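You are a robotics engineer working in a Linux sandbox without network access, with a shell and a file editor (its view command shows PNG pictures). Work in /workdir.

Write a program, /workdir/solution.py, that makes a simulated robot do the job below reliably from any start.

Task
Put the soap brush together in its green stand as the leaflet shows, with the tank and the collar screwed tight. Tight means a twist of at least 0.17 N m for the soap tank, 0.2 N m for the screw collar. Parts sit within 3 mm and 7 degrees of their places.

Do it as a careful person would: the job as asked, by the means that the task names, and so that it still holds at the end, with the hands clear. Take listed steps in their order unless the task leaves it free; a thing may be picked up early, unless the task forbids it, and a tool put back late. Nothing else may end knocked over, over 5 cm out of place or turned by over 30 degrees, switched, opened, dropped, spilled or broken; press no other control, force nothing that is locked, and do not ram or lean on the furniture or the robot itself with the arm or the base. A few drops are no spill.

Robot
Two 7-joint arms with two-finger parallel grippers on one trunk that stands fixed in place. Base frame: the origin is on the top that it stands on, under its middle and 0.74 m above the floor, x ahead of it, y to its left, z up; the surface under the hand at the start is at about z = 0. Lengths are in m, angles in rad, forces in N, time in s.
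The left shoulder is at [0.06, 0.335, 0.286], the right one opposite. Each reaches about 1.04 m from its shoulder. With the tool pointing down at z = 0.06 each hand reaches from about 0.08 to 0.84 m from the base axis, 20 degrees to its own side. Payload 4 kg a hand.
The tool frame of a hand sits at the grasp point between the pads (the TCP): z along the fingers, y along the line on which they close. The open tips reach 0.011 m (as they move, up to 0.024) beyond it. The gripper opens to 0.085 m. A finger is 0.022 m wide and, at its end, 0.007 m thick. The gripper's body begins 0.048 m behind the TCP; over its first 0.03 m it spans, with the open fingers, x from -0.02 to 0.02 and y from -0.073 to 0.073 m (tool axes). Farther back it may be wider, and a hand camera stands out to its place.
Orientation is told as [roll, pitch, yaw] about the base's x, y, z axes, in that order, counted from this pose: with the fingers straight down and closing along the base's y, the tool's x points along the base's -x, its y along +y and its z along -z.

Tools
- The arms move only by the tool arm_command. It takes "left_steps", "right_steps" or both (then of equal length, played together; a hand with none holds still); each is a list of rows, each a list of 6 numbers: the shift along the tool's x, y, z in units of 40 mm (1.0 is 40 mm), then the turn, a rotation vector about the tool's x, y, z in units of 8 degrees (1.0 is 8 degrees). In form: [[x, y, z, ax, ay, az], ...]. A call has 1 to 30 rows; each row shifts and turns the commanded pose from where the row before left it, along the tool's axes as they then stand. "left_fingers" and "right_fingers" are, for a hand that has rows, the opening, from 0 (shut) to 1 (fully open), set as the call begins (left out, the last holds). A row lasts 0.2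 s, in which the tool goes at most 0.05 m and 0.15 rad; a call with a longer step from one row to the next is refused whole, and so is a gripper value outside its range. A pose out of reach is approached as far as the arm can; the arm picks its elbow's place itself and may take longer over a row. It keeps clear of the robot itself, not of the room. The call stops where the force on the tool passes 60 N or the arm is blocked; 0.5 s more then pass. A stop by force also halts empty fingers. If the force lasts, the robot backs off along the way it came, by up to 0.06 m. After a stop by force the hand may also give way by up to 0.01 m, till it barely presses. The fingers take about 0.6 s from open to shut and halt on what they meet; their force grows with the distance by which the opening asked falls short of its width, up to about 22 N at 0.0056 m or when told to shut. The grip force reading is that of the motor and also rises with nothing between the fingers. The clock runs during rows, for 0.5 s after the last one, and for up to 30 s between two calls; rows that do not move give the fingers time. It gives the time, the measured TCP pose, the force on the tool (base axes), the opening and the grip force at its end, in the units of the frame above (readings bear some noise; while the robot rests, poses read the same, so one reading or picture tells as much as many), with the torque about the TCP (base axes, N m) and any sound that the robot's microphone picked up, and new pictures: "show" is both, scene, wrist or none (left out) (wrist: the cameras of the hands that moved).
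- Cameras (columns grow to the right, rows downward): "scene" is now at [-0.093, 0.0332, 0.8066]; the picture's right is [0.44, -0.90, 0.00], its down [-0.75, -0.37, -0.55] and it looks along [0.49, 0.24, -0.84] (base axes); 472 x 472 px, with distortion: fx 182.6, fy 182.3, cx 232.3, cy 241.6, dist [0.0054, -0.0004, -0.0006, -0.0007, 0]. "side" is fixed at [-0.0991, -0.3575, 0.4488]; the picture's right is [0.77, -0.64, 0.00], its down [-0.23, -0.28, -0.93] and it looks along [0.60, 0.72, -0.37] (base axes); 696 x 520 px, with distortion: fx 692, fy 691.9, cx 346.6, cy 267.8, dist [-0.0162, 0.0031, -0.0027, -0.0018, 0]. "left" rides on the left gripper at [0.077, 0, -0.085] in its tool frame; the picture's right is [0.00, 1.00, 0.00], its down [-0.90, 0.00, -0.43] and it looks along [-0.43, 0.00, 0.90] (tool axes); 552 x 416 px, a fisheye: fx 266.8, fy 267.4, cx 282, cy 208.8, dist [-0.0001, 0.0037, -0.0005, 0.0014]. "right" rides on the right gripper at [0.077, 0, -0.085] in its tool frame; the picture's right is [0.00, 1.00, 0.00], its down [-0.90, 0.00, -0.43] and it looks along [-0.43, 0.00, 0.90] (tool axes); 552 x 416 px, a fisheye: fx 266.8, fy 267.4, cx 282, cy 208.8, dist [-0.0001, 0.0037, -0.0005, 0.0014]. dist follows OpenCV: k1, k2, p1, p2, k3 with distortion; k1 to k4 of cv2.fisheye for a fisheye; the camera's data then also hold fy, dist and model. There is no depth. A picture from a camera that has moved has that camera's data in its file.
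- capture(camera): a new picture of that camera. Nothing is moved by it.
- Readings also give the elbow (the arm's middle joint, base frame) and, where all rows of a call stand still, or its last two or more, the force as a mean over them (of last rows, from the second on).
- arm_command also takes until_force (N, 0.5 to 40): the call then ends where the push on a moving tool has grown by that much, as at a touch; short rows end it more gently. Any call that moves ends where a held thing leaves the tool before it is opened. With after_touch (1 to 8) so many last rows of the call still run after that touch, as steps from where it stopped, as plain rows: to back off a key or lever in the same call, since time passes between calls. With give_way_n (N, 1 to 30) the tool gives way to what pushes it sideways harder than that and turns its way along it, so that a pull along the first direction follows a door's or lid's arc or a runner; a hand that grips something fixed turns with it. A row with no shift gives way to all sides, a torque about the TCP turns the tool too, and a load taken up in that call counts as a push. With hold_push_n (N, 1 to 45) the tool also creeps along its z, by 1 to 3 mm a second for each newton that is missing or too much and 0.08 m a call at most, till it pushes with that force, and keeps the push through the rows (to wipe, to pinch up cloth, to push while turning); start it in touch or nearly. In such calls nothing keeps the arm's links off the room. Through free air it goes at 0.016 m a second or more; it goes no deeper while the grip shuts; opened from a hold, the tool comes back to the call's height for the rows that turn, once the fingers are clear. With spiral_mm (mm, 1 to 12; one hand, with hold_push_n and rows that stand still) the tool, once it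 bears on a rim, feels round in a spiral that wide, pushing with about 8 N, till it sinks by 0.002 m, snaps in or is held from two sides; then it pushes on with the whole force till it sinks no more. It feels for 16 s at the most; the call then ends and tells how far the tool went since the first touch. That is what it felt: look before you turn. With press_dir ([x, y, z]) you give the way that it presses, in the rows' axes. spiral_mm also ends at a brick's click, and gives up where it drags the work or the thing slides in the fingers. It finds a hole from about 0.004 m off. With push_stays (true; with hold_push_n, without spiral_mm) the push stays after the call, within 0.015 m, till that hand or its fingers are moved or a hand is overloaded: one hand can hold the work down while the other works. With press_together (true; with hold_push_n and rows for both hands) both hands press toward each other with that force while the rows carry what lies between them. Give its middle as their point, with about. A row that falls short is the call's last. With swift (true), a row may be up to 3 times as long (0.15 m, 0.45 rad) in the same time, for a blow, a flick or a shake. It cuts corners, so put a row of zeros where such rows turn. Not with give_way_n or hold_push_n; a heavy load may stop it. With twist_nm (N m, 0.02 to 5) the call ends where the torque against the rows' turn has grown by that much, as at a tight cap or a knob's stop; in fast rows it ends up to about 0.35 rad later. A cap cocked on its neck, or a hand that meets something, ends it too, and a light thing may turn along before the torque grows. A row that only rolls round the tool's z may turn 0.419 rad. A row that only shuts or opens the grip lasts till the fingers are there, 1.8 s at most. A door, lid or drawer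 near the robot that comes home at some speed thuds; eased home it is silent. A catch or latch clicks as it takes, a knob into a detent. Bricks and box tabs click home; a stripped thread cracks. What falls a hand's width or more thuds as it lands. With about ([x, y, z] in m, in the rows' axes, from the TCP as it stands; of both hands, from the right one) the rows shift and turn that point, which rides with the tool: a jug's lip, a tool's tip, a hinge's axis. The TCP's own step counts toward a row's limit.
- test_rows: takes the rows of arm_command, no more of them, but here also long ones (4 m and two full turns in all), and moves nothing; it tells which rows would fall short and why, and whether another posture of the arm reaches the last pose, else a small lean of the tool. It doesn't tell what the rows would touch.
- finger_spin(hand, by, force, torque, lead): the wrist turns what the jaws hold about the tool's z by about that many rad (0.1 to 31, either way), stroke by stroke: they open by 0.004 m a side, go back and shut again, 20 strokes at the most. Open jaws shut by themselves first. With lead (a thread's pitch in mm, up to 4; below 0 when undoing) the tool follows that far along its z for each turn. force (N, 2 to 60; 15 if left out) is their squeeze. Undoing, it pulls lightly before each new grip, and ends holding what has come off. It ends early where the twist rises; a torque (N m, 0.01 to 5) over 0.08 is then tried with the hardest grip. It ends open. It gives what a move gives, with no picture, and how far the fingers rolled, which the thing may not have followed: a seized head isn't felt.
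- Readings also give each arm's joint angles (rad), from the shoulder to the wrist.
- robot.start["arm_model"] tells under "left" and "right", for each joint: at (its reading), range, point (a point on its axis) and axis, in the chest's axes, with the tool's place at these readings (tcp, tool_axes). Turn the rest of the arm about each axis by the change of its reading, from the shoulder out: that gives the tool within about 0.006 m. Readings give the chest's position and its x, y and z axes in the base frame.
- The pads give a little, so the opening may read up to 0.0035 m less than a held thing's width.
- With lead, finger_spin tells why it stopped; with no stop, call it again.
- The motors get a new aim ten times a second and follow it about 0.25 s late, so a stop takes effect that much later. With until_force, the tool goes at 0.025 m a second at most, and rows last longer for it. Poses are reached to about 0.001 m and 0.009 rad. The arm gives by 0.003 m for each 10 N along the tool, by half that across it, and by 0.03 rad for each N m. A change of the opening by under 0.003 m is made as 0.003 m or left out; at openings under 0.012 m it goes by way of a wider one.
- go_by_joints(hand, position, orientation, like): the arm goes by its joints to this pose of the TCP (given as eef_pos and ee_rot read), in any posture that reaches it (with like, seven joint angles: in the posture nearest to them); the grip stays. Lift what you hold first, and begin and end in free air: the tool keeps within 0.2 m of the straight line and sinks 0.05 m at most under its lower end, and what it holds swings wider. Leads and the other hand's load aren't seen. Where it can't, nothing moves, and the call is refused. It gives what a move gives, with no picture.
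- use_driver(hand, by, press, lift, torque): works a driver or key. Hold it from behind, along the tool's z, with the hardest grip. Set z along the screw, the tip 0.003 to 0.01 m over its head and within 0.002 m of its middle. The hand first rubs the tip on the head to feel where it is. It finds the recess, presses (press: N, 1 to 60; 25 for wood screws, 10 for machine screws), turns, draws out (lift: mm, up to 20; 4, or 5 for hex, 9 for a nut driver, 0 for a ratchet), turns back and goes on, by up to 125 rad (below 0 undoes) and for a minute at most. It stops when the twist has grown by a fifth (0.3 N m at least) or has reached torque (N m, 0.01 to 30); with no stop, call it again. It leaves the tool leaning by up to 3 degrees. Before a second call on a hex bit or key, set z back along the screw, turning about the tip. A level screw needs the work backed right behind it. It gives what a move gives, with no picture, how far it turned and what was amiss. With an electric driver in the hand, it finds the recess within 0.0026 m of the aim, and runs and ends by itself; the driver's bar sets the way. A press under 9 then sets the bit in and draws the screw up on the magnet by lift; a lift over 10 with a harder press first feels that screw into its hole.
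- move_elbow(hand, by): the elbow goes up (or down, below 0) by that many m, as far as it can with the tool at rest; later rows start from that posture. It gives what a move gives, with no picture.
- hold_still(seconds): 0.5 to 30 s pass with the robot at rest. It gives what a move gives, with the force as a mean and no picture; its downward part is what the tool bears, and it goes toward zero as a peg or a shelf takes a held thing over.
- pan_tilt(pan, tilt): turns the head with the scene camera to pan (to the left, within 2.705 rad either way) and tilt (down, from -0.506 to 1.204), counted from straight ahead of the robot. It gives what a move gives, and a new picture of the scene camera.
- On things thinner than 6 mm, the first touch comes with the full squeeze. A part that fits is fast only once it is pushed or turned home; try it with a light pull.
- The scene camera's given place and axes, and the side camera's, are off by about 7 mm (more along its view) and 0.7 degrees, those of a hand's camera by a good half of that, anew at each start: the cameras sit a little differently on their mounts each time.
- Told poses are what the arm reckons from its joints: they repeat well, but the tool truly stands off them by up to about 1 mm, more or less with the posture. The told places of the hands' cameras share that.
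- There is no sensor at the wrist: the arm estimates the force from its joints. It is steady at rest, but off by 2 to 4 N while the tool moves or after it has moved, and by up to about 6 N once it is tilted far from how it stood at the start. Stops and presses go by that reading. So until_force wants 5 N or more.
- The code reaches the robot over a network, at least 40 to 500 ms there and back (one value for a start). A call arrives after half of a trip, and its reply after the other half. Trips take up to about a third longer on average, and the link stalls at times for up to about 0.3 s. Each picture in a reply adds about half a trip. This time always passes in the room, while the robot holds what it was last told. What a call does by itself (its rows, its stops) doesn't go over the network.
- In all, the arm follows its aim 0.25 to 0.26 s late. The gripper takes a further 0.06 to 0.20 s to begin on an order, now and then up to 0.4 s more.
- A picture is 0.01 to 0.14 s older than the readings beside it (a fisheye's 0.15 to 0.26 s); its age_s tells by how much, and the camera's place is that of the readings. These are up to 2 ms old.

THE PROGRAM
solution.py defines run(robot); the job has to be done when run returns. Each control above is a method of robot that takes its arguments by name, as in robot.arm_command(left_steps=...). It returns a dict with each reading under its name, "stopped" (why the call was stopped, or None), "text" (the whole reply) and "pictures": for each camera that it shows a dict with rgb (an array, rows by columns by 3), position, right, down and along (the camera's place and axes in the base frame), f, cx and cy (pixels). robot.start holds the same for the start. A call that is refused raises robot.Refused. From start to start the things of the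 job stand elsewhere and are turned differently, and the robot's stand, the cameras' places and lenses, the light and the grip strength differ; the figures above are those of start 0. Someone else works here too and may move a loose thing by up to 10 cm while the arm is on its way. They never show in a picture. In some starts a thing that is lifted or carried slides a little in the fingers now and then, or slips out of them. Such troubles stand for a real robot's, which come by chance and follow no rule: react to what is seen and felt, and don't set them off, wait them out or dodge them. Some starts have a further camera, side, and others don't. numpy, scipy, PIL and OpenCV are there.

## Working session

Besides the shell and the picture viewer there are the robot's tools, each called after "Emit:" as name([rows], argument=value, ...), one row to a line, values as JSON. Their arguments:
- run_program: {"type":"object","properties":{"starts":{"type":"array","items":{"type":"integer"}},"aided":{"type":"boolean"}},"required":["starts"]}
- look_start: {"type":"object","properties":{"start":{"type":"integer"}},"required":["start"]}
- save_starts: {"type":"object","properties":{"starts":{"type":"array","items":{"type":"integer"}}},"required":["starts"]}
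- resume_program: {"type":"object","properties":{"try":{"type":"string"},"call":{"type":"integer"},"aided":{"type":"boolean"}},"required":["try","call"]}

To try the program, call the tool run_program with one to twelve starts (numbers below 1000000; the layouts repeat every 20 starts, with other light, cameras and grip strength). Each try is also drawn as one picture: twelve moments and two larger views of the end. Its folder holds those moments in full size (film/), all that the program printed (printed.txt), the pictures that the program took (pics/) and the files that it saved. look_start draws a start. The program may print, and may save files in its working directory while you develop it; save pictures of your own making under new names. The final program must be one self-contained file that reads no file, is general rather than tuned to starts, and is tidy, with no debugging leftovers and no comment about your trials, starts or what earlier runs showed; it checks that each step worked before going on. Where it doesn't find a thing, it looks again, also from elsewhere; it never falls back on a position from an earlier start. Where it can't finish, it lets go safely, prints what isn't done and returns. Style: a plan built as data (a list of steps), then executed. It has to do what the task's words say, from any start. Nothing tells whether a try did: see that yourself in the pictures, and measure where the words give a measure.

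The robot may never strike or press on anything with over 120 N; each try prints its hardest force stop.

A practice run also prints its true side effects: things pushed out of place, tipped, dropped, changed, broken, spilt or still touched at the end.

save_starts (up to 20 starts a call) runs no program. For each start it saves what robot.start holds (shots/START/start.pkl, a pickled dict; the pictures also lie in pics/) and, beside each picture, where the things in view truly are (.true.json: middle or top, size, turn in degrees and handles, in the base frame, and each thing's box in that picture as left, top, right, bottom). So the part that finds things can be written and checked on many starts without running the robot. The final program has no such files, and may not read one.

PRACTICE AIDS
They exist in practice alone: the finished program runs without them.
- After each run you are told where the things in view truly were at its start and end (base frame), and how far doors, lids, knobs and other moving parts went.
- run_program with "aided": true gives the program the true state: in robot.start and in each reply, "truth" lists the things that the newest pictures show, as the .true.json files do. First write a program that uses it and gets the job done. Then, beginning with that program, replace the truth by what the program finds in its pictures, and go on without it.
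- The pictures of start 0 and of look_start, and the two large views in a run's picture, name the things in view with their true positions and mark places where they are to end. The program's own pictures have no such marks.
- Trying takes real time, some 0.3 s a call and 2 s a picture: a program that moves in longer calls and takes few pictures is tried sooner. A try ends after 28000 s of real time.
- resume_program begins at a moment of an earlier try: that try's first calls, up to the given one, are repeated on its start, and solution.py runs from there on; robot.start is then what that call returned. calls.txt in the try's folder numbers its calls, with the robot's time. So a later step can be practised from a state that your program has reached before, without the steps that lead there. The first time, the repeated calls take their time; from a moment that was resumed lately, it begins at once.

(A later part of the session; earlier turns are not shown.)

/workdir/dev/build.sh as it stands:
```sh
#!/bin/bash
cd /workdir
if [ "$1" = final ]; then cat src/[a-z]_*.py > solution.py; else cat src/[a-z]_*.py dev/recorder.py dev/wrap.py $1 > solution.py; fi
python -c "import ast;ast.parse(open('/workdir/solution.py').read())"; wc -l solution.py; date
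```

```bash
cd /workdir && cat src/e_motion.py src/f_plans.py
```

```text
# ---------------------------------------------------------------- motion

ROW_SHIFT, ROW_TURN = 0.04, math.radians(8)
STILL = [0.0] * 6
PARKED = {"left": ((0.33, 0.64, 0.34), 1.4), "right": ((0.33, -0.48, 0.34), -1.4)}
FENCE = np.array([(1, 0, 0.693), (0.894, 0.447, 0.787), (0, 1, 0.8), (0, -1, 0.66)])     # a x + b y stays under c
DETOUR = np.array([0.5, 0.3, 0.2, 0.4, 0.5, 0.5, 0.3])     # how far a detour strays, by joint


class Rig:
    """The robot, its latest readings, and what is known of the table."""

    def __init__(self, robot):
        self.robot, self.readings = robot, robot.start
        self.arms = [Arm(self, hand) for hand in HANDS]
        self.room, self.things, self.dice = None, {}, np.random.default_rng(0)
        head = np.array(robot.start["pictures"]["scene"]["position"])
        mast = [(*(head * t), 0.036) for t in np.linspace(0, 1, 21)]
        posts = [(*at(arm.kinematics.shoulder, z), 0.058) for arm in self.arms for z in np.linspace(0.03, 0.3, 8)]
        self.trunk = np.array(mast + posts)

    def other(self, arm):
        return self.arms[1 - self.arms.index(arm)]

    def clearance(self, spheres, ignore=()):
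        """The least gap between these spheres and the room, the trunk or a part."""
        centres = spheres[:, :3]
        gaps = [thing.distance(centres) for part, thing in self.things.items() if part not in ignore]
        gaps.append(self.room.distance(centres) if self.room else centres[:, 2] - Room.TALLEST)
        gaps.append((FENCE[:, 2] - centres[:, :2] @ FENCE[:, :2].T).min(axis=1))
        return min((np.min(gaps, axis=0) - spheres[:, 3]).min(), gap_between(spheres, self.trunk))

    def in_sight(self, view, thing):
        """Whether a thing stands near the camera with nothing between them."""
        line = np.linspace(thing.middle + 0.03 * unit(view.place - thing.middle), view.place, 20)
        spheres = np.column_stack([line, np.full(len(line), thing.part.radius)])
        return view.worth(thing.middle) > 4 and self.clearance(spheres, [thing.part]) > -0.003


class Arm:
    def __init__(self, rig, hand):
        self.rig, self.hand = rig, hand
        self.kinematics = Kinematics(rig.robot.start, hand)
        self.camera = Camera(rig.robot.start["pictures"][hand], self.position, self.axes)
        self.aim = (self.position, self.axes)
        self.load = None        # the held part as a Thing in the tool frame
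        self.refused = []       # the hops, from posture to posture, that the robot would not make

    def reading(self, name):
        return np.array(self.rig.readings[f"{self.hand}_{name}"], float)

    position = property(lambda self: self.reading("eef_pos"))
    axes = property(lambda self: axes_from_angles(self.reading("ee_rot")))
    joints = property(lambda self: self.reading("joint angles"))
    width = property(lambda self: float(self.reading("width")))
    empty = property(lambda self: self.width < 0.003 or self.reading("finger_force") < 1.5)
    parked = property(lambda self: np.linalg.norm(self.position - PARKED[self.hand][0]) < 0.02)

    def spheres(self, posture, opening=None):
        """The arm, the hand and its load at a posture."""
        tcp, axes, joints, _ = self.kinematics.forward(posture)
        hand = hand_spheres(self.width if opening is None else opening)
        if self.load:
            hand = np.vstack([hand, self.load.spheres()])
        return np.vstack([link_spheres(joints, tcp), placed(hand, tcp, axes)])

    def grips(self, part):
        if self.empty:
            return False
        if self.load and abs(self.load.axis[1]) > 0.7:      # by its ends
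            return 0.7 * part.height < self.width < part.height + 0.004
        return (part.width - part.give) * MM < self.width < 2 * part.radius + 0.003

    def look(self):
        picture = self.rig.robot.capture(camera=self.hand)["pictures"][self.hand]
        return View(picture, self.camera, self.position, self.axes, self.width)

    def command(self, rows, opening=None, **stops):
        """Sets the fingers if asked, then plays rows, 30 to a call; returns why they were stopped, or None."""
        options = dict(stops)
        if opening is not None:
            rows = [STILL, *rows]
            options[f"{self.hand}_fingers"] = float(np.clip(opening / FULL_OPENING, 0, 1))
        for first in range(0, len(rows), 30):
            options[f"{self.hand}_steps"] = np.array(rows[first:first + 30], float).tolist()
            self.rig.readings = self.rig.robot.arm_command(**options)
            if self.rig.readings["stopped"]:
                other = self.rig.other(self)
                other.aim = (other.position, other.axes)
                break
        return self.rig.readings["stopped"]

    def set_opening(self, opening):
        if abs(opening - self.width) > 0.002:
            self.command([STILL], opening)

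    def close_on(self, part):
        """Closes the fingers, and gives them more time if the part bounces between them."""
        if self.command([STILL], part.grip) or not self.grips(part):
            self.command([STILL] * 3, part.grip)
        if not self.grips(part):
            self.load = None
            raise Lost(f"the fingers did not close on the {part.name}")

    def slide(self, position, axes=None, opening=None, step=0.04, via=(), **stops):
        """A straight move with a steady turn from the pose last commanded; tells whether one of `stops` ended it."""
        start, start_axes = self.aim
        axes = start_axes if axes is None else axes
        rows = [row for ends in pairwise([self.aim, *via, (position, axes)]) for row in rows_between(*ends, step)]
        stopped = self.command(rows, opening, **stops)
        self.aim = (position, axes)
        if stopped:
            way = unit(position - start)
            self.aim = (start + way * (way @ (self.position - start)),
                        axes if np.allclose(axes, start_axes, atol=0.03) else self.axes)
        if np.linalg.norm(self.aim[0] - self.position) > 0.008 or stopped and not stops:
            self.aim = (self.position, self.axes)
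            raise Trouble(f"the {self.hand} hand fell short of its aim ({stopped or 'out of reach'})")
        return bool(stopped)

    def rise(self, by, **options):
        return self.slide(self.aim[0] + by * UP, **options)

    def wiggle(self, radius, press):
        """Goes once round a small circle, aimed this much lower than the tool stands."""
        position, axes = self.aim
        circle = [radius * level(angle) - press * UP for angle in np.arange(7) * math.pi / 3]
        shifts = np.diff([np.zeros(3), *circle, -press * UP], axis=0)
        stopped = self.command([np.r_[axes.T @ shift / ROW_SHIFT, 0, 0, 0] for shift in shifts])
        self.aim = (self.position if stopped else position - press * UP, axes)

    def raised(self, posture, height):
        """A like posture with the tool at that height, drawn in or out as far as the reach asks."""
        tcp, axes, _, _ = self.kinematics.forward(posture)
        if tcp[2] >= height:
            return posture
        outward = at(tcp - self.kinematics.shoulder, 0)
        toward_middle = unit(outward) * np.sign(0.45 - np.linalg.norm(outward))
        for give in (0, 0.05, 0.1, 0.15):
            lifted = self.kinematics.refine(at(tcp, height) + give * toward_middle, axes, posture)
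            if lifted is not None and self.kinematics.margin(lifted) > 0.03 and abs(lifted - posture).max() < 1.5:
                return lifted
        return posture

    def routes(self, start, goal):
        """Ways to a posture, the simplest first: straight, over ever higher, then by ever wider detours."""
        ends = [(self.raised(start, height), self.raised(goal, height))
                for height in (0.0, 0.13, 0.17, 0.22, 0.28, 0.34, 0.42)]
        for leave, arrive in ends:
            yield [start, leave, arrive, goal]
        dice, (low, high) = self.rig.dice, self.kinematics.limits.T
        for spread in np.linspace(0.2, 1.0, 4000):
            leave, arrive = (ends[dice.integers(len(ends))][k] for k in (0, 1))
            shares = np.sort(dice.random((dice.integers(1, 3), 1)), axis=0)
            detours = leave + shares * (arrive - leave) + spread * DETOUR * dice.normal(size=(len(shares), 7))
            detours[:, 1] = np.maximum(detours[:, 1] - 0.5 * spread, -0.3)
            yield [start, leave, *np.clip(detours, low + 0.1, high - 0.1), arrive, goal]

    def route(self, goal):
        """Hops of the joints to a posture: the simplest way that keeps clear of everything."""
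        other = self.rig.other(self)
        other_arm = other.spheres(other.joints)

        def gap(spheres):
            return min(self.rig.clearance(spheres[UPPER:]), gap_between(spheres, other_arm),
                       gap_between(spheres[LINKS:], spheres[:UPPER]), min(spheres[:, 2] - spheres[:, 3]))

        ends = [(spheres, gap(spheres)) for spheres in map(self.spheres, (self.joints, goal))]

        @cache
        def clear(posture):
            spheres = self.spheres(np.array(posture))
            wanted = [end_gap - 0.005 + 0.1 * max(np.abs(spheres - end).max() - 0.03, 0) for end, end_gap in ends]
            return gap(spheres) >= min(0.02, *wanted)

        for stops in self.routes(self.joints, goal):
            hops = steps_along(stops, 0.7, 3.2)
            for posture in hops[:-1]:       # a pose with the wrist straight doesn't tell the posture
                posture[5] = math.copysign(max(abs(posture[5]), 0.2), posture[5])
            legs = pairwise([stops[0], *hops])
            if any(np.allclose(leg, refused, atol=0.25) for leg, refused in product(legs, self.refused)):
                continue
            if all(clear(tuple(q)) for step in (4, 0.32, 0.04) for q in steps_along([stops[0], *hops], step, 6 * step)):
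                return hops
        raise Trouble(f"the {self.hand} arm has no clear way")

    def hop(self, posture):
        tcp, axes, _, _ = self.kinematics.forward(posture)
        self.rig.readings = self.rig.robot.go_by_joints(
            hand=self.hand, position=tcp.tolist(), orientation=angles_from_axes(axes).tolist(), like=posture.tolist())
        self.aim = (self.position, self.axes) if self.rig.readings["stopped"] else (tcp, axes)
        if self.rig.readings["stopped"]:
            raise Trouble(f"the {self.hand} arm was {self.rig.readings['stopped']}")

    def travel(self, goal):
        """Goes to a posture by a clear way; with a load, at a gentle pace as long as the hand points down."""
        for _ in range(4):
            stops = [self.joints, *self.route(goal)]
            if self.load and len(stops) > 1 and all(q[5] > 0.5 and abs(q[4]) < 0.8 for q in stops):
                *via, end = (self.kinematics.forward(posture)[:2] for posture in steps_along(stops, 0.15, 0.8))
                self.slide(*end, step=0.022, via=via)
                return
            try:
                for leg in pairwise(stops):
                    self.hop(leg[1])
                return
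            except self.rig.robot.Refused:
                self.refused.append(leg)
        raise Trouble(f"the {self.hand} arm is refused every way")

    def go(self, position, axes):
        postures = self.kinematics.postures(np.array(position, float), axes)
        if not postures:
            raise Trouble(f"a place is out of the {self.hand} hand's reach")
        self.travel(postures[0])

    def park(self):
        position, heading = PARKED[self.hand]
        if not self.parked:
            self.go(position, tool_axes(heading))


def rows_between(start, goal, step):
    """Rows for a straight move with a steady turn from one pose to another."""
    (position, axes), (goal_position, goal_axes) = start, goal
    turn = Rotation.from_matrix(axes.T @ goal_axes).as_rotvec()
    count = max(1, math.ceil(np.linalg.norm(goal_position - position) / step), math.ceil(np.linalg.norm(turn) / 0.14))
    shifts = np.diff(np.linspace(position, goal_position, count + 1).round(4), axis=0)      # the arm aims in 0.1 mm
    return [np.r_[Rotation.from_rotvec(-turn * k / count).apply(shift @ axes) / ROW_SHIFT, turn / count / ROW_TURN]
            for k, shift in enumerate(shifts)]


def steps_along(stops, step, roll_step):
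    """Postures after the first stop, by way of the others, with no joint turning by more than a step."""
    steps = []
    for start, goal in zip(stops, stops[1:]):
        change = np.abs(goal - start)
        if change.max() > 0.002:
            steps += list(np.linspace(start, goal, math.ceil(max(change[:6].max() / step, change[6] / roll_step)) + 1)[1:])
    return steps


# ---------------------------------------------------------------- choosing grasps

TILTS = (0.0, 0.2, -0.2, 0.35, -0.35)
AMPLE = 0.015           # a gap that needs no bettering
LOOK_BACK = 0.04        # with a part in hand the camera looks from this far aside
HOLDER_TILT, HOLDER_TIPS, HOLDER_REACH = 1.187, 0.0245, 0.009
TURNER_TIPS = 0.068     # lower fingertips would meet those of the holding hand
FLATTEST = 1.24         # the most tilt with which a hand can set a part on the table
STROKES = ((0.55, 1.1), (0.6, 0.55), (-0.05, 0.55))     # where a stroke begins, from the holder's heading, and its length


def wide(part):
    """An opening between whose fingers the camera sees the part."""
    return min(FULL_OPENING, part.width * MM + 0.026)


def narrow(part):
    """An opening that just passes over the part."""
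    return part.width * MM + 0.014


def grip_pose(part, foot, heading, tilt):
    """Where the tool holds a standing part."""
    axes = tool_axes(heading, tilt)
    height = max(part.tips * MM, 0.002 + 0.011 * abs(math.sin(tilt)))
    return foot + height * UP - tip_reach(part.width * MM) * axes[:, 2], axes


def pick_poses(thing, heading, tilt):
    """(position, axes, opening) well over a part, just over it and round it."""
    part = thing.part
    position, axes = grip_pose(part, thing.foot, heading, tilt)
    over = position + (part.height - part.tips * MM) * UP
    return [(over + 0.06 * UP, axes, wide(part)), (over + 0.012 * UP, axes, wide(part)), (position, axes, narrow(part))]


def fallen_poses(thing, bearing, tilt):
    """Like poses for a part that has fallen over; `bearing` counts from the way its top points."""
    part, axes = thing.part, tool_axes(thing.heading + bearing, tilt)
    waist, span = thing.foot + part.waist * MM * thing.axis, 2 * part.radius
    if abs(axes[:, 1] @ thing.axis) > 0.7:      # by its ends, the pads flush with one side
        waist, span = thing.middle + max(0.011 - part.radius, 0) * level(thing.heading + bearing), part.height
    depth = min(0.006, (waist[2] - 0.0015 - 0.011 * abs(math.sin(tilt))) / math.cos(tilt))
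    position = waist + (depth - tip_reach(part.width * MM)) * axes[:, 2]
    over = position + (2 * thing.middle[2] - waist[2] + 0.008) * UP
    opening = min(FULL_OPENING, span + 0.026)
    return [(over + 0.06 * UP, axes, opening), (over + 0.012 * UP, axes, opening), (position, axes, span + 0.014)]


def rest_pose(load, xy, axes):
    """Where the tool is when its load, or a fingertip, comes down on a spot of the table."""
    thing = Thing(load.part, axes @ load.foot, axes @ load.axis)
    fingertips = tip_reach(load.part.width * MM) * axes[2, 2] - 0.011 * abs(axes[2, 0])
    return at(xy[:2] - thing.middle[:2], -min(thing.bottom, fingertips))


def place_poses(part, xy, top, heading, tilt):
    """(position, axes, opening) with a held part beside the stack, over it and on it."""
    position, axes = grip_pose(part, at(xy, 0), heading, tilt)
    return [(position + (top + 0.03) * UP - LOOK_BACK * level(heading), axes, narrow(part)),
            (position + (top + 0.012) * UP, axes, narrow(part)),
            (position + (part.seat + part.thread) * MM * UP, axes, narrow(part))]


def holder_poses(xy, top, heading):
    """The poses on the way to holding the seated bristle head from the side, just over the stand's rim."""
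    axes = tool_axes(heading, HOLDER_TILT)
    corner = at(xy, HOLDER_TIPS) + HOLDER_REACH * level(heading)
    position = corner + 0.011 * axes[:, 0] - tip_reach(HEAD.width * MM) * axes[:, 2]
    back = position - 0.02 * level(heading)
    return [(place, axes, FULL_OPENING) for place in (back + (top + 0.01) * UP, back + 0.04 * UP, back, position)]


def sinking(part, turned):
    return min(part.thread * MM, turned / (2 * math.pi) * PITCH)


def turner_pose(part, xy, heading, turned=0.0):
    """Where the tool holds a part that has been turned so far on its thread."""
    tips = max(TURNER_TIPS, (part.seat + part.thread + part.tips) * MM - sinking(part, turned))
    return at(xy, tips + tip_reach(part.width * MM)), tool_axes(heading)


def follow(arm, poses, ignore, first=None):
    """Like postures for a run of poses, and the least gap that they leave; no postures if one is out of reach."""
    postures = arm.kinematics.postures(*poses[0][:2])[:1] if first is None else [first]
    for position, axes, _ in poses[1:] if postures else ():
        postures.append(arm.kinematics.refine(position, axes, postures[-1]))
        if postures[-1] is None or arm.kinematics.margin(postures[-1]) < 0.05:
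            return [], 0.0
    gaps = [arm.rig.clearance(arm.spheres(posture, pose[2])[UPPER:], ignore) for posture, pose in zip(postures, poses)]
    return postures, min(gaps, default=0.0)


def ways(arm, poses_for, ignore):
    """(merit, heading, first posture) for each heading at which the arm can take a run of poses."""
    found = []
    for heading in HEADINGS:
        postures, gap = follow(arm, poses_for(heading), ignore)
        if postures:
            margin = min(map(arm.kinematics.margin, postures))
            found.append((min(gap, AMPLE) + 0.05 * min(gap, 0.04) + 0.002 * min(margin, 0.5), heading, postures[0]))
    return found


def best_of(options, failed, complaint):
    """The option of most merit, unlike those that have failed, among those that leave room enough."""
    options = [option for option in options if option.merit > -0.02]
    if not options:
        raise Trouble(complaint)
    return max(options, key=lambda option: option.merit - 0.004 * sum(map(option.resembles, failed)))


@dataclass
class Grasp:
    """How a part is taken and how it is put in its place."""

    merit: float
    arm: Arm
    tilt: float
    pick_heading: float
    place_heading: float

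    def resembles(self, other):
        return self.arm is other.arm and abs(wrap(self.pick_heading - other.pick_heading)) < 0.5


def choose_grasp(rig, thing, stack, failed):
    """The roomiest and quickest way to bring a thing to the stack, unlike the ways that have failed."""
    part, xy, top = thing.part, rig.things[STAND].foot, top_of(rig, stack)
    grasps = []
    for tilt in TILTS:
        for arm in rig.arms:
            picks = ways(arm, lambda heading: pick_poses(thing, heading, tilt), [part])
            places = picks and ways(arm, lambda heading: place_poses(part, xy, top, heading, tilt), [*stack, part])
            for (pick_merit, pick_heading, a), (place_merit, place_heading, b) in product(picks, places):
                effort = abs(a[6] - arm.joints[6]) + 2 * abs(a[6] - b[6]) + 4 * arm.parked + 40 * abs(tilt)
                merit = min(pick_merit, place_merit) - 0.0005 * effort
                grasps.append(Grasp(merit, arm, tilt, pick_heading, place_heading))
        if any(grasp.merit > AMPLE - 0.005 for grasp in grasps):
            break
    return best_of(grasps, failed, f"no hand has room to take the {part.name}")


@dataclass
class Lift:
    """How a fallen part is taken, and the tilt with which it is then set down."""

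    merit: float
    arm: Arm
    bearing: float
    tilt: float
    end_tilt: float

    def resembles(self, other):
        return (self.arm, self.bearing) == (other.arm, other.bearing)


def choose_lift(rig, thing, failed):
    """The roomiest way to turn a fallen part toward upright, or else to move it to where there is more room."""
    lifts = []
    for arm, bearing, tilt in product(rig.arms, HEADINGS[::6 if thing.lies else 1], (-0.5, *TILTS)):
        postures, gap = follow(arm, fallen_poses(thing, bearing, tilt), [thing.part])
        wanted = tilt + (thing.lean if thing.lies else math.pi / 2)
        turns = wanted < FLATTEST + 0.35 and not (thing.lies and bearing)
        if postures:
            merit = min(gap, 0.008) - (0.005 * abs(wanted - FLATTEST) if turns else 0.007 + 0.005 * abs(tilt))
            merit += 0.002 * min(0.5, *map(arm.kinematics.margin, postures)) - 0.0005 * arm.parked
            lifts.append(Lift(merit, arm, bearing, tilt, min(wanted, FLATTEST) if turns else tilt))
    return best_of(lifts, failed, f"no hand has room to take the fallen {thing.part.name}")


def choose_spot(arm, tilt, area):
    """The pose in which to set the held part down with this tilt: near by, well within the area, with room all round."""
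    rig, size, poses = arm.rig, arm.load.part.size, []
    for spot in TABLE[::15, ::15].reshape(-1, 3):
        def poses_for(heading):
            axes = tool_axes(heading, tilt)
            return [(rest_pose(arm.load, spot, axes) + rise * UP, axes, size + 0.016) for rise in (0.06, 0)]

        depth = -(area.equations @ [*spot[:2], 1]).max()
        room = depth > 0 and min(rig.clearance(np.array([[*at(spot, 0.01), size / 2]])), 0.05)
        for merit, heading, posture in ways(arm, poses_for, []) if room > 0.015 else ():
            effort = abs(posture - arm.joints)[:6].sum() + 0.2 * abs(posture[6] - arm.joints[6]) + 3 * (posture[5] < 0.6)
            if merit > 0.002:
                poses.append((merit + 0.4 * room + 0.1 * min(depth, 0.05) - 0.003 * effort, poses_for(heading)[1][:2]))
    if not poses:
        raise Trouble("there is no free spot on the table")
    return max(poses, key=lambda pose: pose[0])[1]


@dataclass
class Hold:
    """How one hand holds the brush while the other screws a part on, and the postures in which they begin."""

    merit: float
    holder: Arm
    heading: float
    holder_posture: np.ndarray
    turner_heading: float
    turner_posture: np.ndarray
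    stroke: float

    def resembles(self, other):
        return self.holder is other.holder and abs(wrap(self.heading - other.heading)) < 0.3


def choose_hold(rig, part, stack, failed):
    """The roomiest way for both hands to screw a part on, unlike the ways that have failed."""
    xy, top = rig.things[STAND].foot, top_of(rig, stack)
    holds = []
    for holder, heading in product(rig.arms, np.arange(36) * math.pi / 18):
        turner = rig.other(holder)
        for lead, stroke in STROKES:
            poses = [(*turner_pose(part, xy, heading + lead - stroke * share), narrow(part)) for share in (0, 0.5, 1)]
            turning, turner_gap = follow(turner, [(poses[0][0] + 0.08 * UP, *poses[0][1:]), *poses], stack)
            if turning:
                break
        poses = holder_poses(xy, top, heading)
        for first in holder.kinematics.swings(*poses[0][:2]) if turning else ():
            holding, holder_gap = follow(holder, poses, stack, first)
            if holding:
                between = min(arms_gap(holder.spheres(holding[-1]), turner.spheres(q)) for q in turning)
                merit = min(turner_gap, holder_gap, between - 0.01, 0.03) + 0.01 * stroke
                merit += 0.03 * min(0.2, *map(holder.kinematics.margin, holding))
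                merit -= 0.005 * abs(first[2]) + 0.004 * abs(first[4])
                holds.append(Hold(merit, holder, heading, first, heading + lead, turning[0], stroke))
    return best_of(holds, failed, "the hands have no room to hold and turn the brush")


def arms_gap(first, second):
    """The least gap between the spheres of two arms, but for that from hand to hand."""
    return min(gap_between(first[:LINKS], second), gap_between(first, second[:LINKS]))


def choose_lookouts(rig, lowest):
    """A hand and two poses, at or over a point, from which it looks straight down from different sides."""
    found = [(merit - 0.1 * rise - 0.0005 * (abs(posture[6] - arm.joints[6]) + 8 * arm.parked), arm, heading, rise)
             for arm, rise in product(rig.arms, (0, 0.04, 0.09)) for merit, heading, posture
             in ways(arm, lambda heading: [(lowest + rise * UP, tool_axes(heading), arm.width)], [])]
    pairs = [(a, b) for a, b in combinations(sorted(found, key=lambda way: -way[0]), 2)
             if a[1] is b[1] and abs(wrap(a[2] - b[2])) > 2]
    if not pairs:
        raise Trouble("a place is out of reach")
    pair = max(pairs, key=lambda pair: pair[0][0] + pair[1][0])
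    return pair[0][1], [(lowest + rise * UP, tool_axes(heading)) for _, _, heading, rise in pair]


def top_of(rig, stack):
    return max(rig.things[part].foot[2] + part.height for part in stack)
```

```bash
cd /workdir && cat src/g_job.py
```

```text
# ---------------------------------------------------------------- the job

LET_GO, FIND = ("let_go", None), ("find", None)
PLAN = [LET_GO, FIND,
        ("fit", HEAD), ("fit", VALVE), ("fit", SPRING), ("fit", PISTON),
        ("fit", TANK), ("screw", TANK),
        ("fit", BUTTON),
        ("fit", COLLAR), ("screw", COLLAR)]
ATTEMPTS = {"let_go": 6, "find": 3, "fit": 8, "screw": 6}

SURVEY = [("left", (0.33, 0.36, 0.32), 1.9), ("left", *PARKED["left"]),
          ("right", (0.25, 0.05, 0.30), 2.9), ("right", (0.33, 0.10, 0.30), 1.57), ("right", (0.55, -0.12, 0.35), 0.0),
          ("right", (0.32, -0.05, 0.30), -0.9), ("right", *PARKED["right"]),
          ("left", (0.55, 0.36, 0.35), 0.0), ("left", (0.55, 0.10, 0.35), 0.0), ("left", (0.33, 0.17, 0.30), -1.57)]
WIGGLES = (1 * MM, 1.5 * MM, 2.5 * MM, 3.5 * MM, 3.5 * MM)
FINE_TURN = 0.08


class Job:
    def __init__(self, robot):
        self.rig = Rig(robot)
        self.things = self.rig.things
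        self.done = {LET_GO}
        self.failed = defaultdict(list)     # the grasps and holds that each step has begun with
        self.turned = defaultdict(float)    # how far each part has gone on its thread
        self.handled = set()                # the parts that may have fallen over
        self.doubted = set()
        self.tilt = 0.0                     # with which the held part was taken
        self.area = None                    # the outline of the parts' first places, which is surely table

    @property
    def stack(self):
        """The stand and what is in it, from the bottom up."""
        return [STAND] + [part for part in PARTS if ("fit", part) in self.done]

    @property
    def missing(self):
        return [part for part in PARTS if part not in self.things]

    # ---- looking

    def find(self, _):
        """Surveys the table till every part is found, from new sides each time."""
        first = STAND not in self.things
        views = self.survey(0.0)
        if not first:
            self.follow_stack(views)
            self.review_stack()
        for swing in (None, 0.9, -0.9):
            views += self.survey(swing) if swing else []
            self.sight(views, first)
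            for part in [] if first else self.missing:
                self.seek(part, self.likely_places(views, part))
            if first or not self.missing:
                self.rig.room = Room(views, self.things.values())
            if not self.missing:
                self.area = self.area or ConvexHull([thing.foot[:2] for thing in self.things.values()])
                return
        raise Lost(f"the {self.missing[0].name} is nowhere to be seen")

    def survey(self, swing):
        """Pictures from well above the table; with a swing, from other places and sides."""
        arms, views = dict(zip(HANDS, self.rig.arms)), []
        for arm in arms.values():
            arm.set_opening(FULL_OPENING)
            if not self.rig.room and arm.position[2] < 0.3:
                arm.slide(at(arm.position, 0.32))
        if self.rig.room:
            arms["right"].park()
        for hand, position, heading in SURVEY:
            if swing and position != PARKED[hand][0]:
                position, heading = position + 0.05 * np.array([-0.5, swing, 0]), heading + swing
            with suppress(Trouble) if swing else nullcontext():
                arms[hand].go(position, tool_axes(heading))
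                views.append(arms[hand].look())
        return views

    def sight(self, views, first):
        """Places the loose parts, the broad ones first, but for those that may have fallen over."""
        loose = [part for part in PARTS if first or part not in self.stack]
        last_seen = {part: self.things.pop(part) for part in loose if part in self.things}
        for broad in (True, False):
            if first:
                calibrate(views, list(self.things.values()))
            self.things |= search(views, [part for part in loose if (part.radius > 0.012) == broad],
                                  self.things.values(), 0.01 if broad else 0.004, {} if first else last_seen)
        for part in self.handled.intersection(loose):
            self.things.pop(part, None)

    def likely_places(self, views, part):
        """Where the pictures show something like the part, above all where the table was bare before."""
        def promise(blob):
            return blob[0] * (1 if self.rig.room.distance(at(blob[1], 0.004)[None])[0] > 0.004 else 0.4)

        blobs = sorted(candidates(views, part, self.things.values(), TABLE, True), key=promise, reverse=True)
        return [place for _, place in blobs[:3]]

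    def seek(self, part, places):
        """Looks at one place after another from close by, till it sees where and how the part rests."""
        self.handled.add(part)
        for place in places:
            self.things[part], views = standing(part, place), []
            try:
                arm, poses = choose_lookouts(self.rig, at(place, part.size + 0.055))
                self.rig.other(arm).park()
                for pose in poses:
                    arm.go(*pose)
                    views.append(arm.look())
            except Trouble:
                continue
            finally:
                del self.things[part]
            if thing := search_near(views, part, self.things.values(), place):
                self.things[part] = thing
                return

    def seated(self, part):
        """A part as it should now stand in the stack."""
        lift = 0 if ("screw", part) in self.done else part.thread * MM - sinking(part, self.turned[part])
        return standing(part, self.things[STAND].foot, part.seat * MM + lift)

    def restack(self, xy):
        self.things[STAND] = standing(STAND, xy)
        self.things.update({part: self.seated(part) for part in self.stack})

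    def fit_stacked(self, view, part, reach):
        """A part of the stack where the picture shows it, and how well it matches."""
        around = [self.things[other] for other in self.stack if other is not part]
        thing, agreement = fit(view, self.seated(part), reach, around)
        return thing, agreement, overlap(view, thing) if agreement else 0.0

    def locate_stack(self, view, reach=0.006):
        """Sets the stack's place by the highest of its broad parts."""
        part = [part for part in self.stack if part.radius > 0.02][-1]
        thing, agreement, match = self.fit_stacked(view, part, reach)
        if agreement < 0.4 or match < 0.2:
            raise Lost(f"the {part.name} is not where it stood")
        self.restack(thing.foot)

    def follow_stack(self, views):
        """Moves the stack to where most pictures show it."""
        part = [part for part in self.stack if part.radius > 0.02][-1]
        for reach in (0.01, 0.12):
            fits = [self.fit_stacked(view, part, reach) for view in nearest_views(views, self.things[part].middle)]
            feet = [thing.foot for thing, agreement, match in fits if agreement > 0.35 and match > 0.3]
            if len(feet) > 1:
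                return self.restack(np.median(feet, axis=0))
        raise Lost("the stand is nowhere to be seen")

    def shows_seated(self, view, part):
        _, agreement, match = self.fit_stacked(view, part, 0.004 if part is SPRING else 0.0025)
        return agreement > 0.45 and agreement * match > part.least

    def review_stack(self):
        """Looks at the stack from close by, to learn which part is now its highest."""
        arm, poses = choose_lookouts(self.rig, at(self.things[STAND].foot, top_of(self.rig, self.stack) + 0.085))
        self.rig.other(arm).park()
        arm.go(*poses[0])
        view = arm.look()
        self.locate_stack(view)
        coming = PARTS[len(self.stack):][:1]
        if coming and coming[0] not in self.things and self.shows_seated(view, coming[0]):
            self.done.add(("fit", coming[0]))
        while self.stack[-1].radius < 0.02 and not self.shows_seated(view, self.stack[-1]):
            self.things.pop(self.stack[-1])
            self.done.remove(("fit", self.stack[-1]))
        self.restack(self.things[STAND].foot)

    def check_loose(self, view, target=None):
        """Sets the target's place by the picture, and sees that the loose parts round it haven't been moved."""
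        for part, thing in self.things.items():
            others = [other for other in self.things.values() if other is not thing]
            if part is target:
                self.things[part], agreement = fit(view, thing, 0.006, others)
                if agreement < 0.3 or agreement * overlap(view, self.things[part]) < 0.1:
                    raise Lost(f"the {part.name} is not where it stood")
            elif part not in self.stack and (target, part) not in self.doubted and self.rig.in_sight(view, thing):
                fitted, agreement = fit(view, thing, 0.005)
                if agreement and agreement * overlap(view, fitted) < 0.07:
                    self.doubted.add((target, part))
                    raise Lost(f"the {part.name} is not where it stood")

    # ---- putting a part in its place

    def stand_up(self, part):
        """Brings a fallen part a step nearer to standing upright."""
        lift = choose_lift(self.rig, self.things[part], self.failed["lift", part])
        self.failed["lift", part].append(lift)
        self.pick(lift.arm, part, lift.tilt, lambda thing: fallen_poses(thing, lift.bearing, lift.tilt))
        self.failed["lift", part].pop()
        self.set_down(lift.arm, lift.end_tilt)

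    def fit(self, part):
        for _ in range(4):
            if self.things[part].lean:
                self.stand_up(part)
        if self.things[part].lean:
            raise Trouble(f"the {part.name} does not stay upright")
        grasp = choose_grasp(self.rig, self.things[part], self.stack, self.failed["fit", part])
        self.failed["fit", part].append(grasp)
        arm = grasp.arm
        self.pick(arm, part, grasp.tilt, lambda thing: pick_poses(thing, grasp.pick_heading, grasp.tilt))
        self.insert(arm, part, grasp)
        self.release(arm, 0.05 + part.height / 2 + max(top_of(self.rig, self.stack) - self.seated(part).foot[2], 0))
        view = arm.look()
        if part.radius < 0.02:
            self.locate_stack(view)
        if not self.shows_seated(view, part):
            raise Lost(f"the {part.name} is not seen in its place")
        self.done.add(("fit", part))
        self.restack(self.things[STAND].foot)
        self.locate_stack(view)

    def pick(self, arm, part, tilt, poses_for):
        """Takes a loose part after two looks, and lifts it."""
        self.rig.other(arm).park()
        self.handled.add(part)
        position, axes, opening = poses_for(self.things[part])[0]
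        arm.set_opening(opening)
        arm.go(position, axes)
        self.check_loose(arm.look(), part)
        arm.slide(*poses_for(self.things[part])[1])
        self.check_loose(arm.look(), part)
        _, (over, axes, _), (position, _, opening) = poses_for(self.things[part])
        if np.linalg.norm(over - arm.aim[0]) > 1.5 * MM:
            arm.slide(over)
        if arm.slide(position, axes, opening, until_force=8) and arm.position[2] > position[2] + 2 * MM:
            raise Lost(f"the fingers met something on their way to the {part.name}")
        thing = self.things.pop(part)
        arm.load, self.tilt = Thing(part, axes.T @ (thing.foot - position), axes.T @ thing.axis), tilt
        arm.close_on(part)
        arm.rise(0.075)

    def check_load(self, arm, view):
        """Sees that the held part still sits in the fingers as it was taken."""
        part = arm.load.part
        if not arm.grips(part):
            raise Lost(f"the {part.name} has slipped out of the fingers")
        if misfit(view, Thing(part, view.tcp + view.tool @ arm.load.foot, view.tool @ arm.load.axis)) > 1.09:
            raise Trouble(f"the {part.name} has slid in the fingers")

    def insert(self, arm, part, grasp):
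        """Brings the held part over the stack and feels it down into its seat."""
        def poses():
            return place_poses(part, self.things[STAND].foot, top_of(self.rig, self.stack),
                               grasp.place_heading, grasp.tilt)

        arm.go(*poses()[0][:2])
        view = arm.look()
        self.check_load(arm, view)
        self.locate_stack(view)
        _, (over, axes, _), (seat, _, _) = poses()
        arm.slide(over, axes)
        for radius in (*WIGGLES, None):
            arm.slide(seat - 0.003 * UP, step=0.0025, until_force=6)
            height = arm.position[2]
            if not arm.grips(part):
                raise Lost(f"the {part.name} has slipped out of the fingers")
            if height < seat[2] + min(part.guide / 2, 4.5) * MM:
                return
            if radius:
                arm.wiggle(radius, 0.0025)
                if height - arm.position[2] < 0.0015:
                    arm.rise(0.004)
        raise Trouble(f"the {part.name} does not go down into its seat")

    def release(self, arm, lift):
        arm.load = None
        arm.set_opening(arm.width + 0.016)
        arm.rise(lift)

    def set_down(self, arm, tilt):
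        """Sets the held part on a free spot of the table, and sees how it has come to rest."""
        part, (position, axes) = arm.load.part, choose_spot(arm, tilt, self.area)
        place, top = position + axes @ arm.load.middle, axes @ arm.load.axis
        arm.go(position + 0.06 * UP, axes)
        arm.slide(position + 0.02 * UP)
        for _ in range(3):
            if arm.position[2] > position[2] + 1 * MM:
                arm.slide(position - 0.004 * UP, step=0.0025, until_force=6)
        self.release(arm, part.size + 0.03)
        self.seek(part, [place])
        if part not in self.things:
            raise Lost(f"the {part.name} is not where it was set down")
        thing = self.things[part]
        if thing.lies and thing.axis @ top < -0.5:      # a ring on its rim looks much the same from either side
            self.things[part] = resting(part, thing.middle, thing.lean, thing.heading + math.pi)

    # ---- screwing a part tight

    def screw(self, part):
        hold = choose_hold(self.rig, part, self.stack, self.failed["screw", part])
        self.failed["screw", part].append(hold)
        holder, turner = hold.holder, self.rig.other(hold.holder)
        turner.park()
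        self.take_hold(holder, hold)
        turner.set_opening(wide(part))
        turner.travel(hold.turner_posture)
        self.locate_stack(turner.look())
        position, axes = turner_pose(part, self.things[STAND].foot, hold.turner_heading, self.turned[part])
        turner.slide(position + 0.04 * UP, axes)
        if turner.slide(position, axes, narrow(part), until_force=8) and turner.position[2] > position[2] + 2 * MM:
            raise Lost(f"the fingers met something on their way to the {part.name}")
        self.tighten(part, hold)
        turner.slide(turner.aim[0] + 0.08 * UP, opening=narrow(part))
        turner.park()
        above, _, back, _ = holder_poses(self.things[STAND].foot, top_of(self.rig, self.stack), hold.heading)
        holder.slide(*back)
        holder.slide(*above)
        self.locate_stack(holder.look())
        self.done.add(("screw", part))

    def take_hold(self, holder, hold):
        """Grips the bristle head from the side, so that it can't turn."""
        holder.set_opening(FULL_OPENING)
        holder.travel(hold.holder_posture)
        view = holder.look()
        self.locate_stack(view)
        self.check_loose(view)
        above, _, back, round_ = holder_poses(self.things[STAND].foot, top_of(self.rig, self.stack), hold.heading)
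        holder.slide(*above[:2])
        for position, axes, _ in (back, round_):
            if holder.slide(position, axes, until_force=8) and np.linalg.norm(holder.position - position) > 2 * MM:
                raise Lost("the fingers met something on their way to the bristle head")
        holder.close_on(HEAD)

    def twist(self, holder):
        """The clockwise torque about the brush's axis that the resting hand feels."""
        arm = holder.position - self.things[STAND].foot
        return -(holder.reading("torque") + np.cross(arm, holder.reading("wrist_force")))[2]

    def tighten(self, part, hold):
        """Turns in strokes, and toward the thread's end in small steps, till either hand feels the twist."""
        holder, turner, heading = hold.holder, self.rig.other(hold.holder), hold.turner_heading
        xy, length = self.things[STAND].foot, part.thread * MM / PITCH * 2 * math.pi
        slack, stiff = [], []       # the twists read with the fingers open; where the last steps that went hard began
        while self.turned[part] < 1.75 * length:
            turner.slide(*turner_pose(part, xy, heading, self.turned[part]), narrow(part))
            slack.append(self.twist(holder))
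            before, rolled = self.turned[part], 0.0
            while rolled < hold.stroke - FINE_TURN:
                step = np.clip(length - 0.9 - self.turned[part], FINE_TURN, hold.stroke - rolled)
                position, axes = turner_pose(part, xy, heading - rolled - step, before + rolled + step)
                stopped = turner.slide(position - 0.5 * MM * UP, axes, None if rolled else part.grip, twist_nm=0.6)
                if not (turner.grips(part) and holder.grips(HEAD)):
                    raise Lost(f"the {part.name} is no longer between the fingers")
                rolled = max(rolled + 0.02, wrap(heading - math.atan2(turner.axes[1, 0], turner.axes[0, 0])))
                self.turned[part], to_go = before + rolled, length - before - rolled
                spare = np.interp(-to_go, (0.5, 2), (0.18, 0.08))       # weak fingers slip sooner
                hard = stopped or self.feels(holder, np.mean(slack[-5:]) + part.tight + spare)
                stiff = [*stiff, before] if hard else []
                if len(stiff) > 2 and to_go > 0.8 * math.pi:
                    self.turned[part] = stiff[0]
                    raise Trouble(f"the {part.name} binds before it is down")
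                if len(stiff) > 2 or hard and to_go < 0:
                    return
        raise Trouble(f"the {part.name} turns without getting tight")

    def feels(self, holder, twist):
        """Whether the holding hand feels this twist, and still does in the mean of more readings."""
        readings = [self.twist(holder)]
        while np.mean(readings) > twist and len(readings) < 3:
            self.rig.readings = self.rig.robot.hold_still(seconds=0.5)
            readings.append(self.twist(holder))
        return np.mean(readings) > twist

    # ---- after a setback

    def let_go(self, _=None):
        """Frees the hands, the higher one first, and takes them well above the table."""
        for arm in sorted(self.rig.arms, key=lambda arm: -arm.position[2]):
            if arm.empty:
                arm.load = None
            if arm.position[2] < 0.17:
                opening = None if arm.load else min(FULL_OPENING, arm.width + 0.014)
                arm.command([STILL], opening)
                with suppress(Trouble):
                    arm.slide(at(arm.position, 0.17), until_force=20)
            if arm.load:
                self.set_down(arm, self.tilt)
            with suppress(Trouble):
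                arm.park()
        if self.missing:
            self.done.discard(FIND)


def run(robot):
    job, setbacks = Job(robot), Counter()
    while step := next((step for step in PLAN if step not in job.done), None):
        verb, part = step
        if setbacks[step] == ATTEMPTS[verb]:
            break
        try:
            getattr(job, verb)(part)
            job.done.add(step)
        except (Trouble, robot.Refused) as trouble:
            print(f"Setback: {trouble}.")
            setbacks[step] += 1
            job.done -= {LET_GO, FIND} if isinstance(trouble, Lost) else {LET_GO}
    with suppress(Trouble, robot.Refused):
        job.let_go()
    undone = [f"{verb} the {part.name}" for verb, part in PLAN if part and (verb, part) not in job.done]
    print(f"Not done: {', '.join(undone)}." if undone else "The brush is put together and screwed tight.")
```

```bash
cd /workdir && cat dev/recorder.py dev/tw.py; cat /tmp/cl.py; nproc; free -g
```

```text
# ---- development only: records calls and pictures, and replays them on a resume
import pickle, time as _time, os as _os
TRUE = dict(zip(["brush stand","bristle head","soap valve","pump spring","pump piston","soap tank","pump button","screw collar"], PARTS))
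def _pack(o):
    return {**o, 'pictures': {c: {**p, 'rgb': cv2.imencode('.png', p['rgb'])[1].tobytes()} for c, p in (o.get('pictures') or {}).items()}}
def _unpack(o):
    return {**o, 'pictures': {c: {**p, 'rgb': cv2.imdecode(np.frombuffer(p['rgb'], np.uint8), -1)} for c, p in o['pictures'].items()}}
def _records(path):
    with open(path, 'rb') as f:
        while True:
            try: yield pickle.load(f)
            except EOFError: return
class Recorder:
    def __init__(s, robot, replay=None):
        s.r = robot; s.start = robot.start; s.Refused = robot.Refused; s.n = 0; s.t0 = _time.time()
        s.log = open('log.txt', 'w', buffering=1); s.out = open('replies.pkl', 'wb'); s.truth = {}; s.tag = ''; s.seen = {}; s.old = []
        if replay or s.start.get('time_s') != 0:
            run, call = replay or open('/workdir/dev/resume.txt').read().split()
            s.old = [x for x in _records('/workdir/runs/%s/replies.pkl' % run) if x['n'] <= int(call)]
            s.start = _unpack(s.old.pop(0)['reply'])
        s.last = s.start; s.note_truth(s.start)
        pickle.dump(dict(n=0, name='start', reply=_pack(s.start)), s.out)
    def note(s, *a): s.log.write(" ".join(map(str, a)) + "\n")
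    def note_truth(s, o):
        for x in o.get('truth') or []:
            if x['name'] in TRUE: s.truth[x['name']] = x
    def changes(s):
        out = []
        for n, x in s.truth.items():
            now = (*[round(v * 1000) for v in x['centre']], round(x['yaw']), x['tilt'])
            if s.seen.get(n) != now: out.append('%s%s' % (n.split()[1], str(now).replace(' ', ''))); s.seen[n] = now
        return ' '.join(out)
    def __getattr__(s, name):
        def call(**k):
            s.n += 1
            if _time.time() - s.t0 > globals().get('CAP', 4000): raise SystemError('wall cap')
            try:
                if s.old:
                    x = s.old.pop(0); assert x['name'] == name, ('replay differs', s.n, name, x['name'])
                    if x['reply'] is None: raise s.Refused('replayed')
                    o = _unpack(x['reply'])
                else: o = getattr(s.r, name)(**k)
            except s.Refused as e:
                pickle.dump(dict(n=s.n, name=name, args=k, reply=None), s.out); s.note(s.n, name, 'REFUSED', e); raise
            s.note_truth(o)
            if 'time_s' in o: s.last = o
            pickle.dump(dict(n=s.n, name=name, args=k, tag=s.tag, reply=_pack(o), truth=dict(s.truth), readings={a: b for a, b in s.last.items() if a.startswith(HANDS)}), s.out); s.out.flush()
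            if name == 'capture': s.note(s.n, 'PIC', k['camera'], s.tag, 'wall %.0f' % (_time.time() - s.t0), s.changes())
            elif 'time_s' in o:
                h = k.get('hand') or ('left' if 'left_steps' in k else 'right')
                opts = ' '.join('%s=%.3g' % (a.split('_')[-1], b) for a, b in k.items() if isinstance(b, (int, float)))
                extra = [l for l in o['text'].split('\n') if l and not l.startswith(('stopped', 'left_', 'right_', 'chest', 'head', 'time', 'left joints', 'right joints'))]
                s.note(s.n, 't%.0f' % o['time_s'], name[:3], h[0], len(k.get(h + '_steps', ())), opts, *np.round(np.array(o[h + '_eef_pos']) * 1000, 1), 'r', *o[h + '_ee_rot'], 'F', *o[h + '_wrist_force'], 'Tz', o[h + '_torque'][2], 'w', o[h + '_width'], o[h + '_finger_force'], 'q3', o[h + '_joint angles'][2], ('STOP ' + o['stopped'][8:].split('; the commanded')[0].replace('the force on the tool changed by as much as was asked', 'force')) if o['stopped'] else '', extra or '', s.changes())
            return o
        return call
import re,sys
for run in sys.argv[1:]:
    L=open(f'/workdir/runs/{run}/log.txt').read().split('\n'); yaw={}; rows=[]; on=False
    for l in L+['== end']:
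        for n,x in re.findall(r'(\w+)\(([-\d,.]+)\)',l):
            v=x.split(',')
            if len(v)==5: yaw[n]=float(v[3])
        if l.startswith('=='):
            if on and rows:
                import numpy as np
                sl=np.median([r[0] for r in rows[:-10]] or [0])
                print(run,name,'slack %.2f'%sl,' '.join('%d:%.2f(t%d c%d)'%(r[1],r[0]-sl,r[2],r[3]) for r in rows[-16:]))
            on='tighten' in l; name=l.split()[-1]; rows=[]
        m=re.match(r'  # twist (\S+) \[(.*)\]',l)
        if m and on:
            t=[int(x) for x in m.group(2).split(',')]
            rows.append((float(m.group(1)),t[7] if name=='collar' else t[5],(yaw['head']-yaw['tank'])%360,(yaw['tank']-yaw['collar'])%360))
import re,glob,sys,numpy as np,collections
E=collections.defaultdict(list)
for f in sorted(sum([glob.glob(f'/workdir/runs/{p}*/log.txt') for p in sys.argv[1:]],[])):
    tag=None;k=0
    for l in open(f):
        if l.startswith('=='): tag=l[3:].strip();k=0
        m=re.match(r'  # check_loose \[(.*)\]',l)
        if m: k+=1;E[tag,k].append((round(float(np.hypot(*map(float,m.group(1).split()[:2]))),1),f.split('/')[-2][9:]))
for k,v in sorted(E.items()): print(k,len(v),sorted(v)[-4:],'med',np.median([x[0] for x in v]))
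2
               total        used        free      shared  buff/cache   available
Mem:               3           0           3           0           0           3
Swap:              0           0           0
```

```bash
cd /workdir && dev/build.sh && du -sh runs && df -h /workdir | tail -1
```

```text
1744 solution.py
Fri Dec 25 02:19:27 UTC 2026
3.0G	runs
/dev/vda        252G  4.7G   77G   6% /
```

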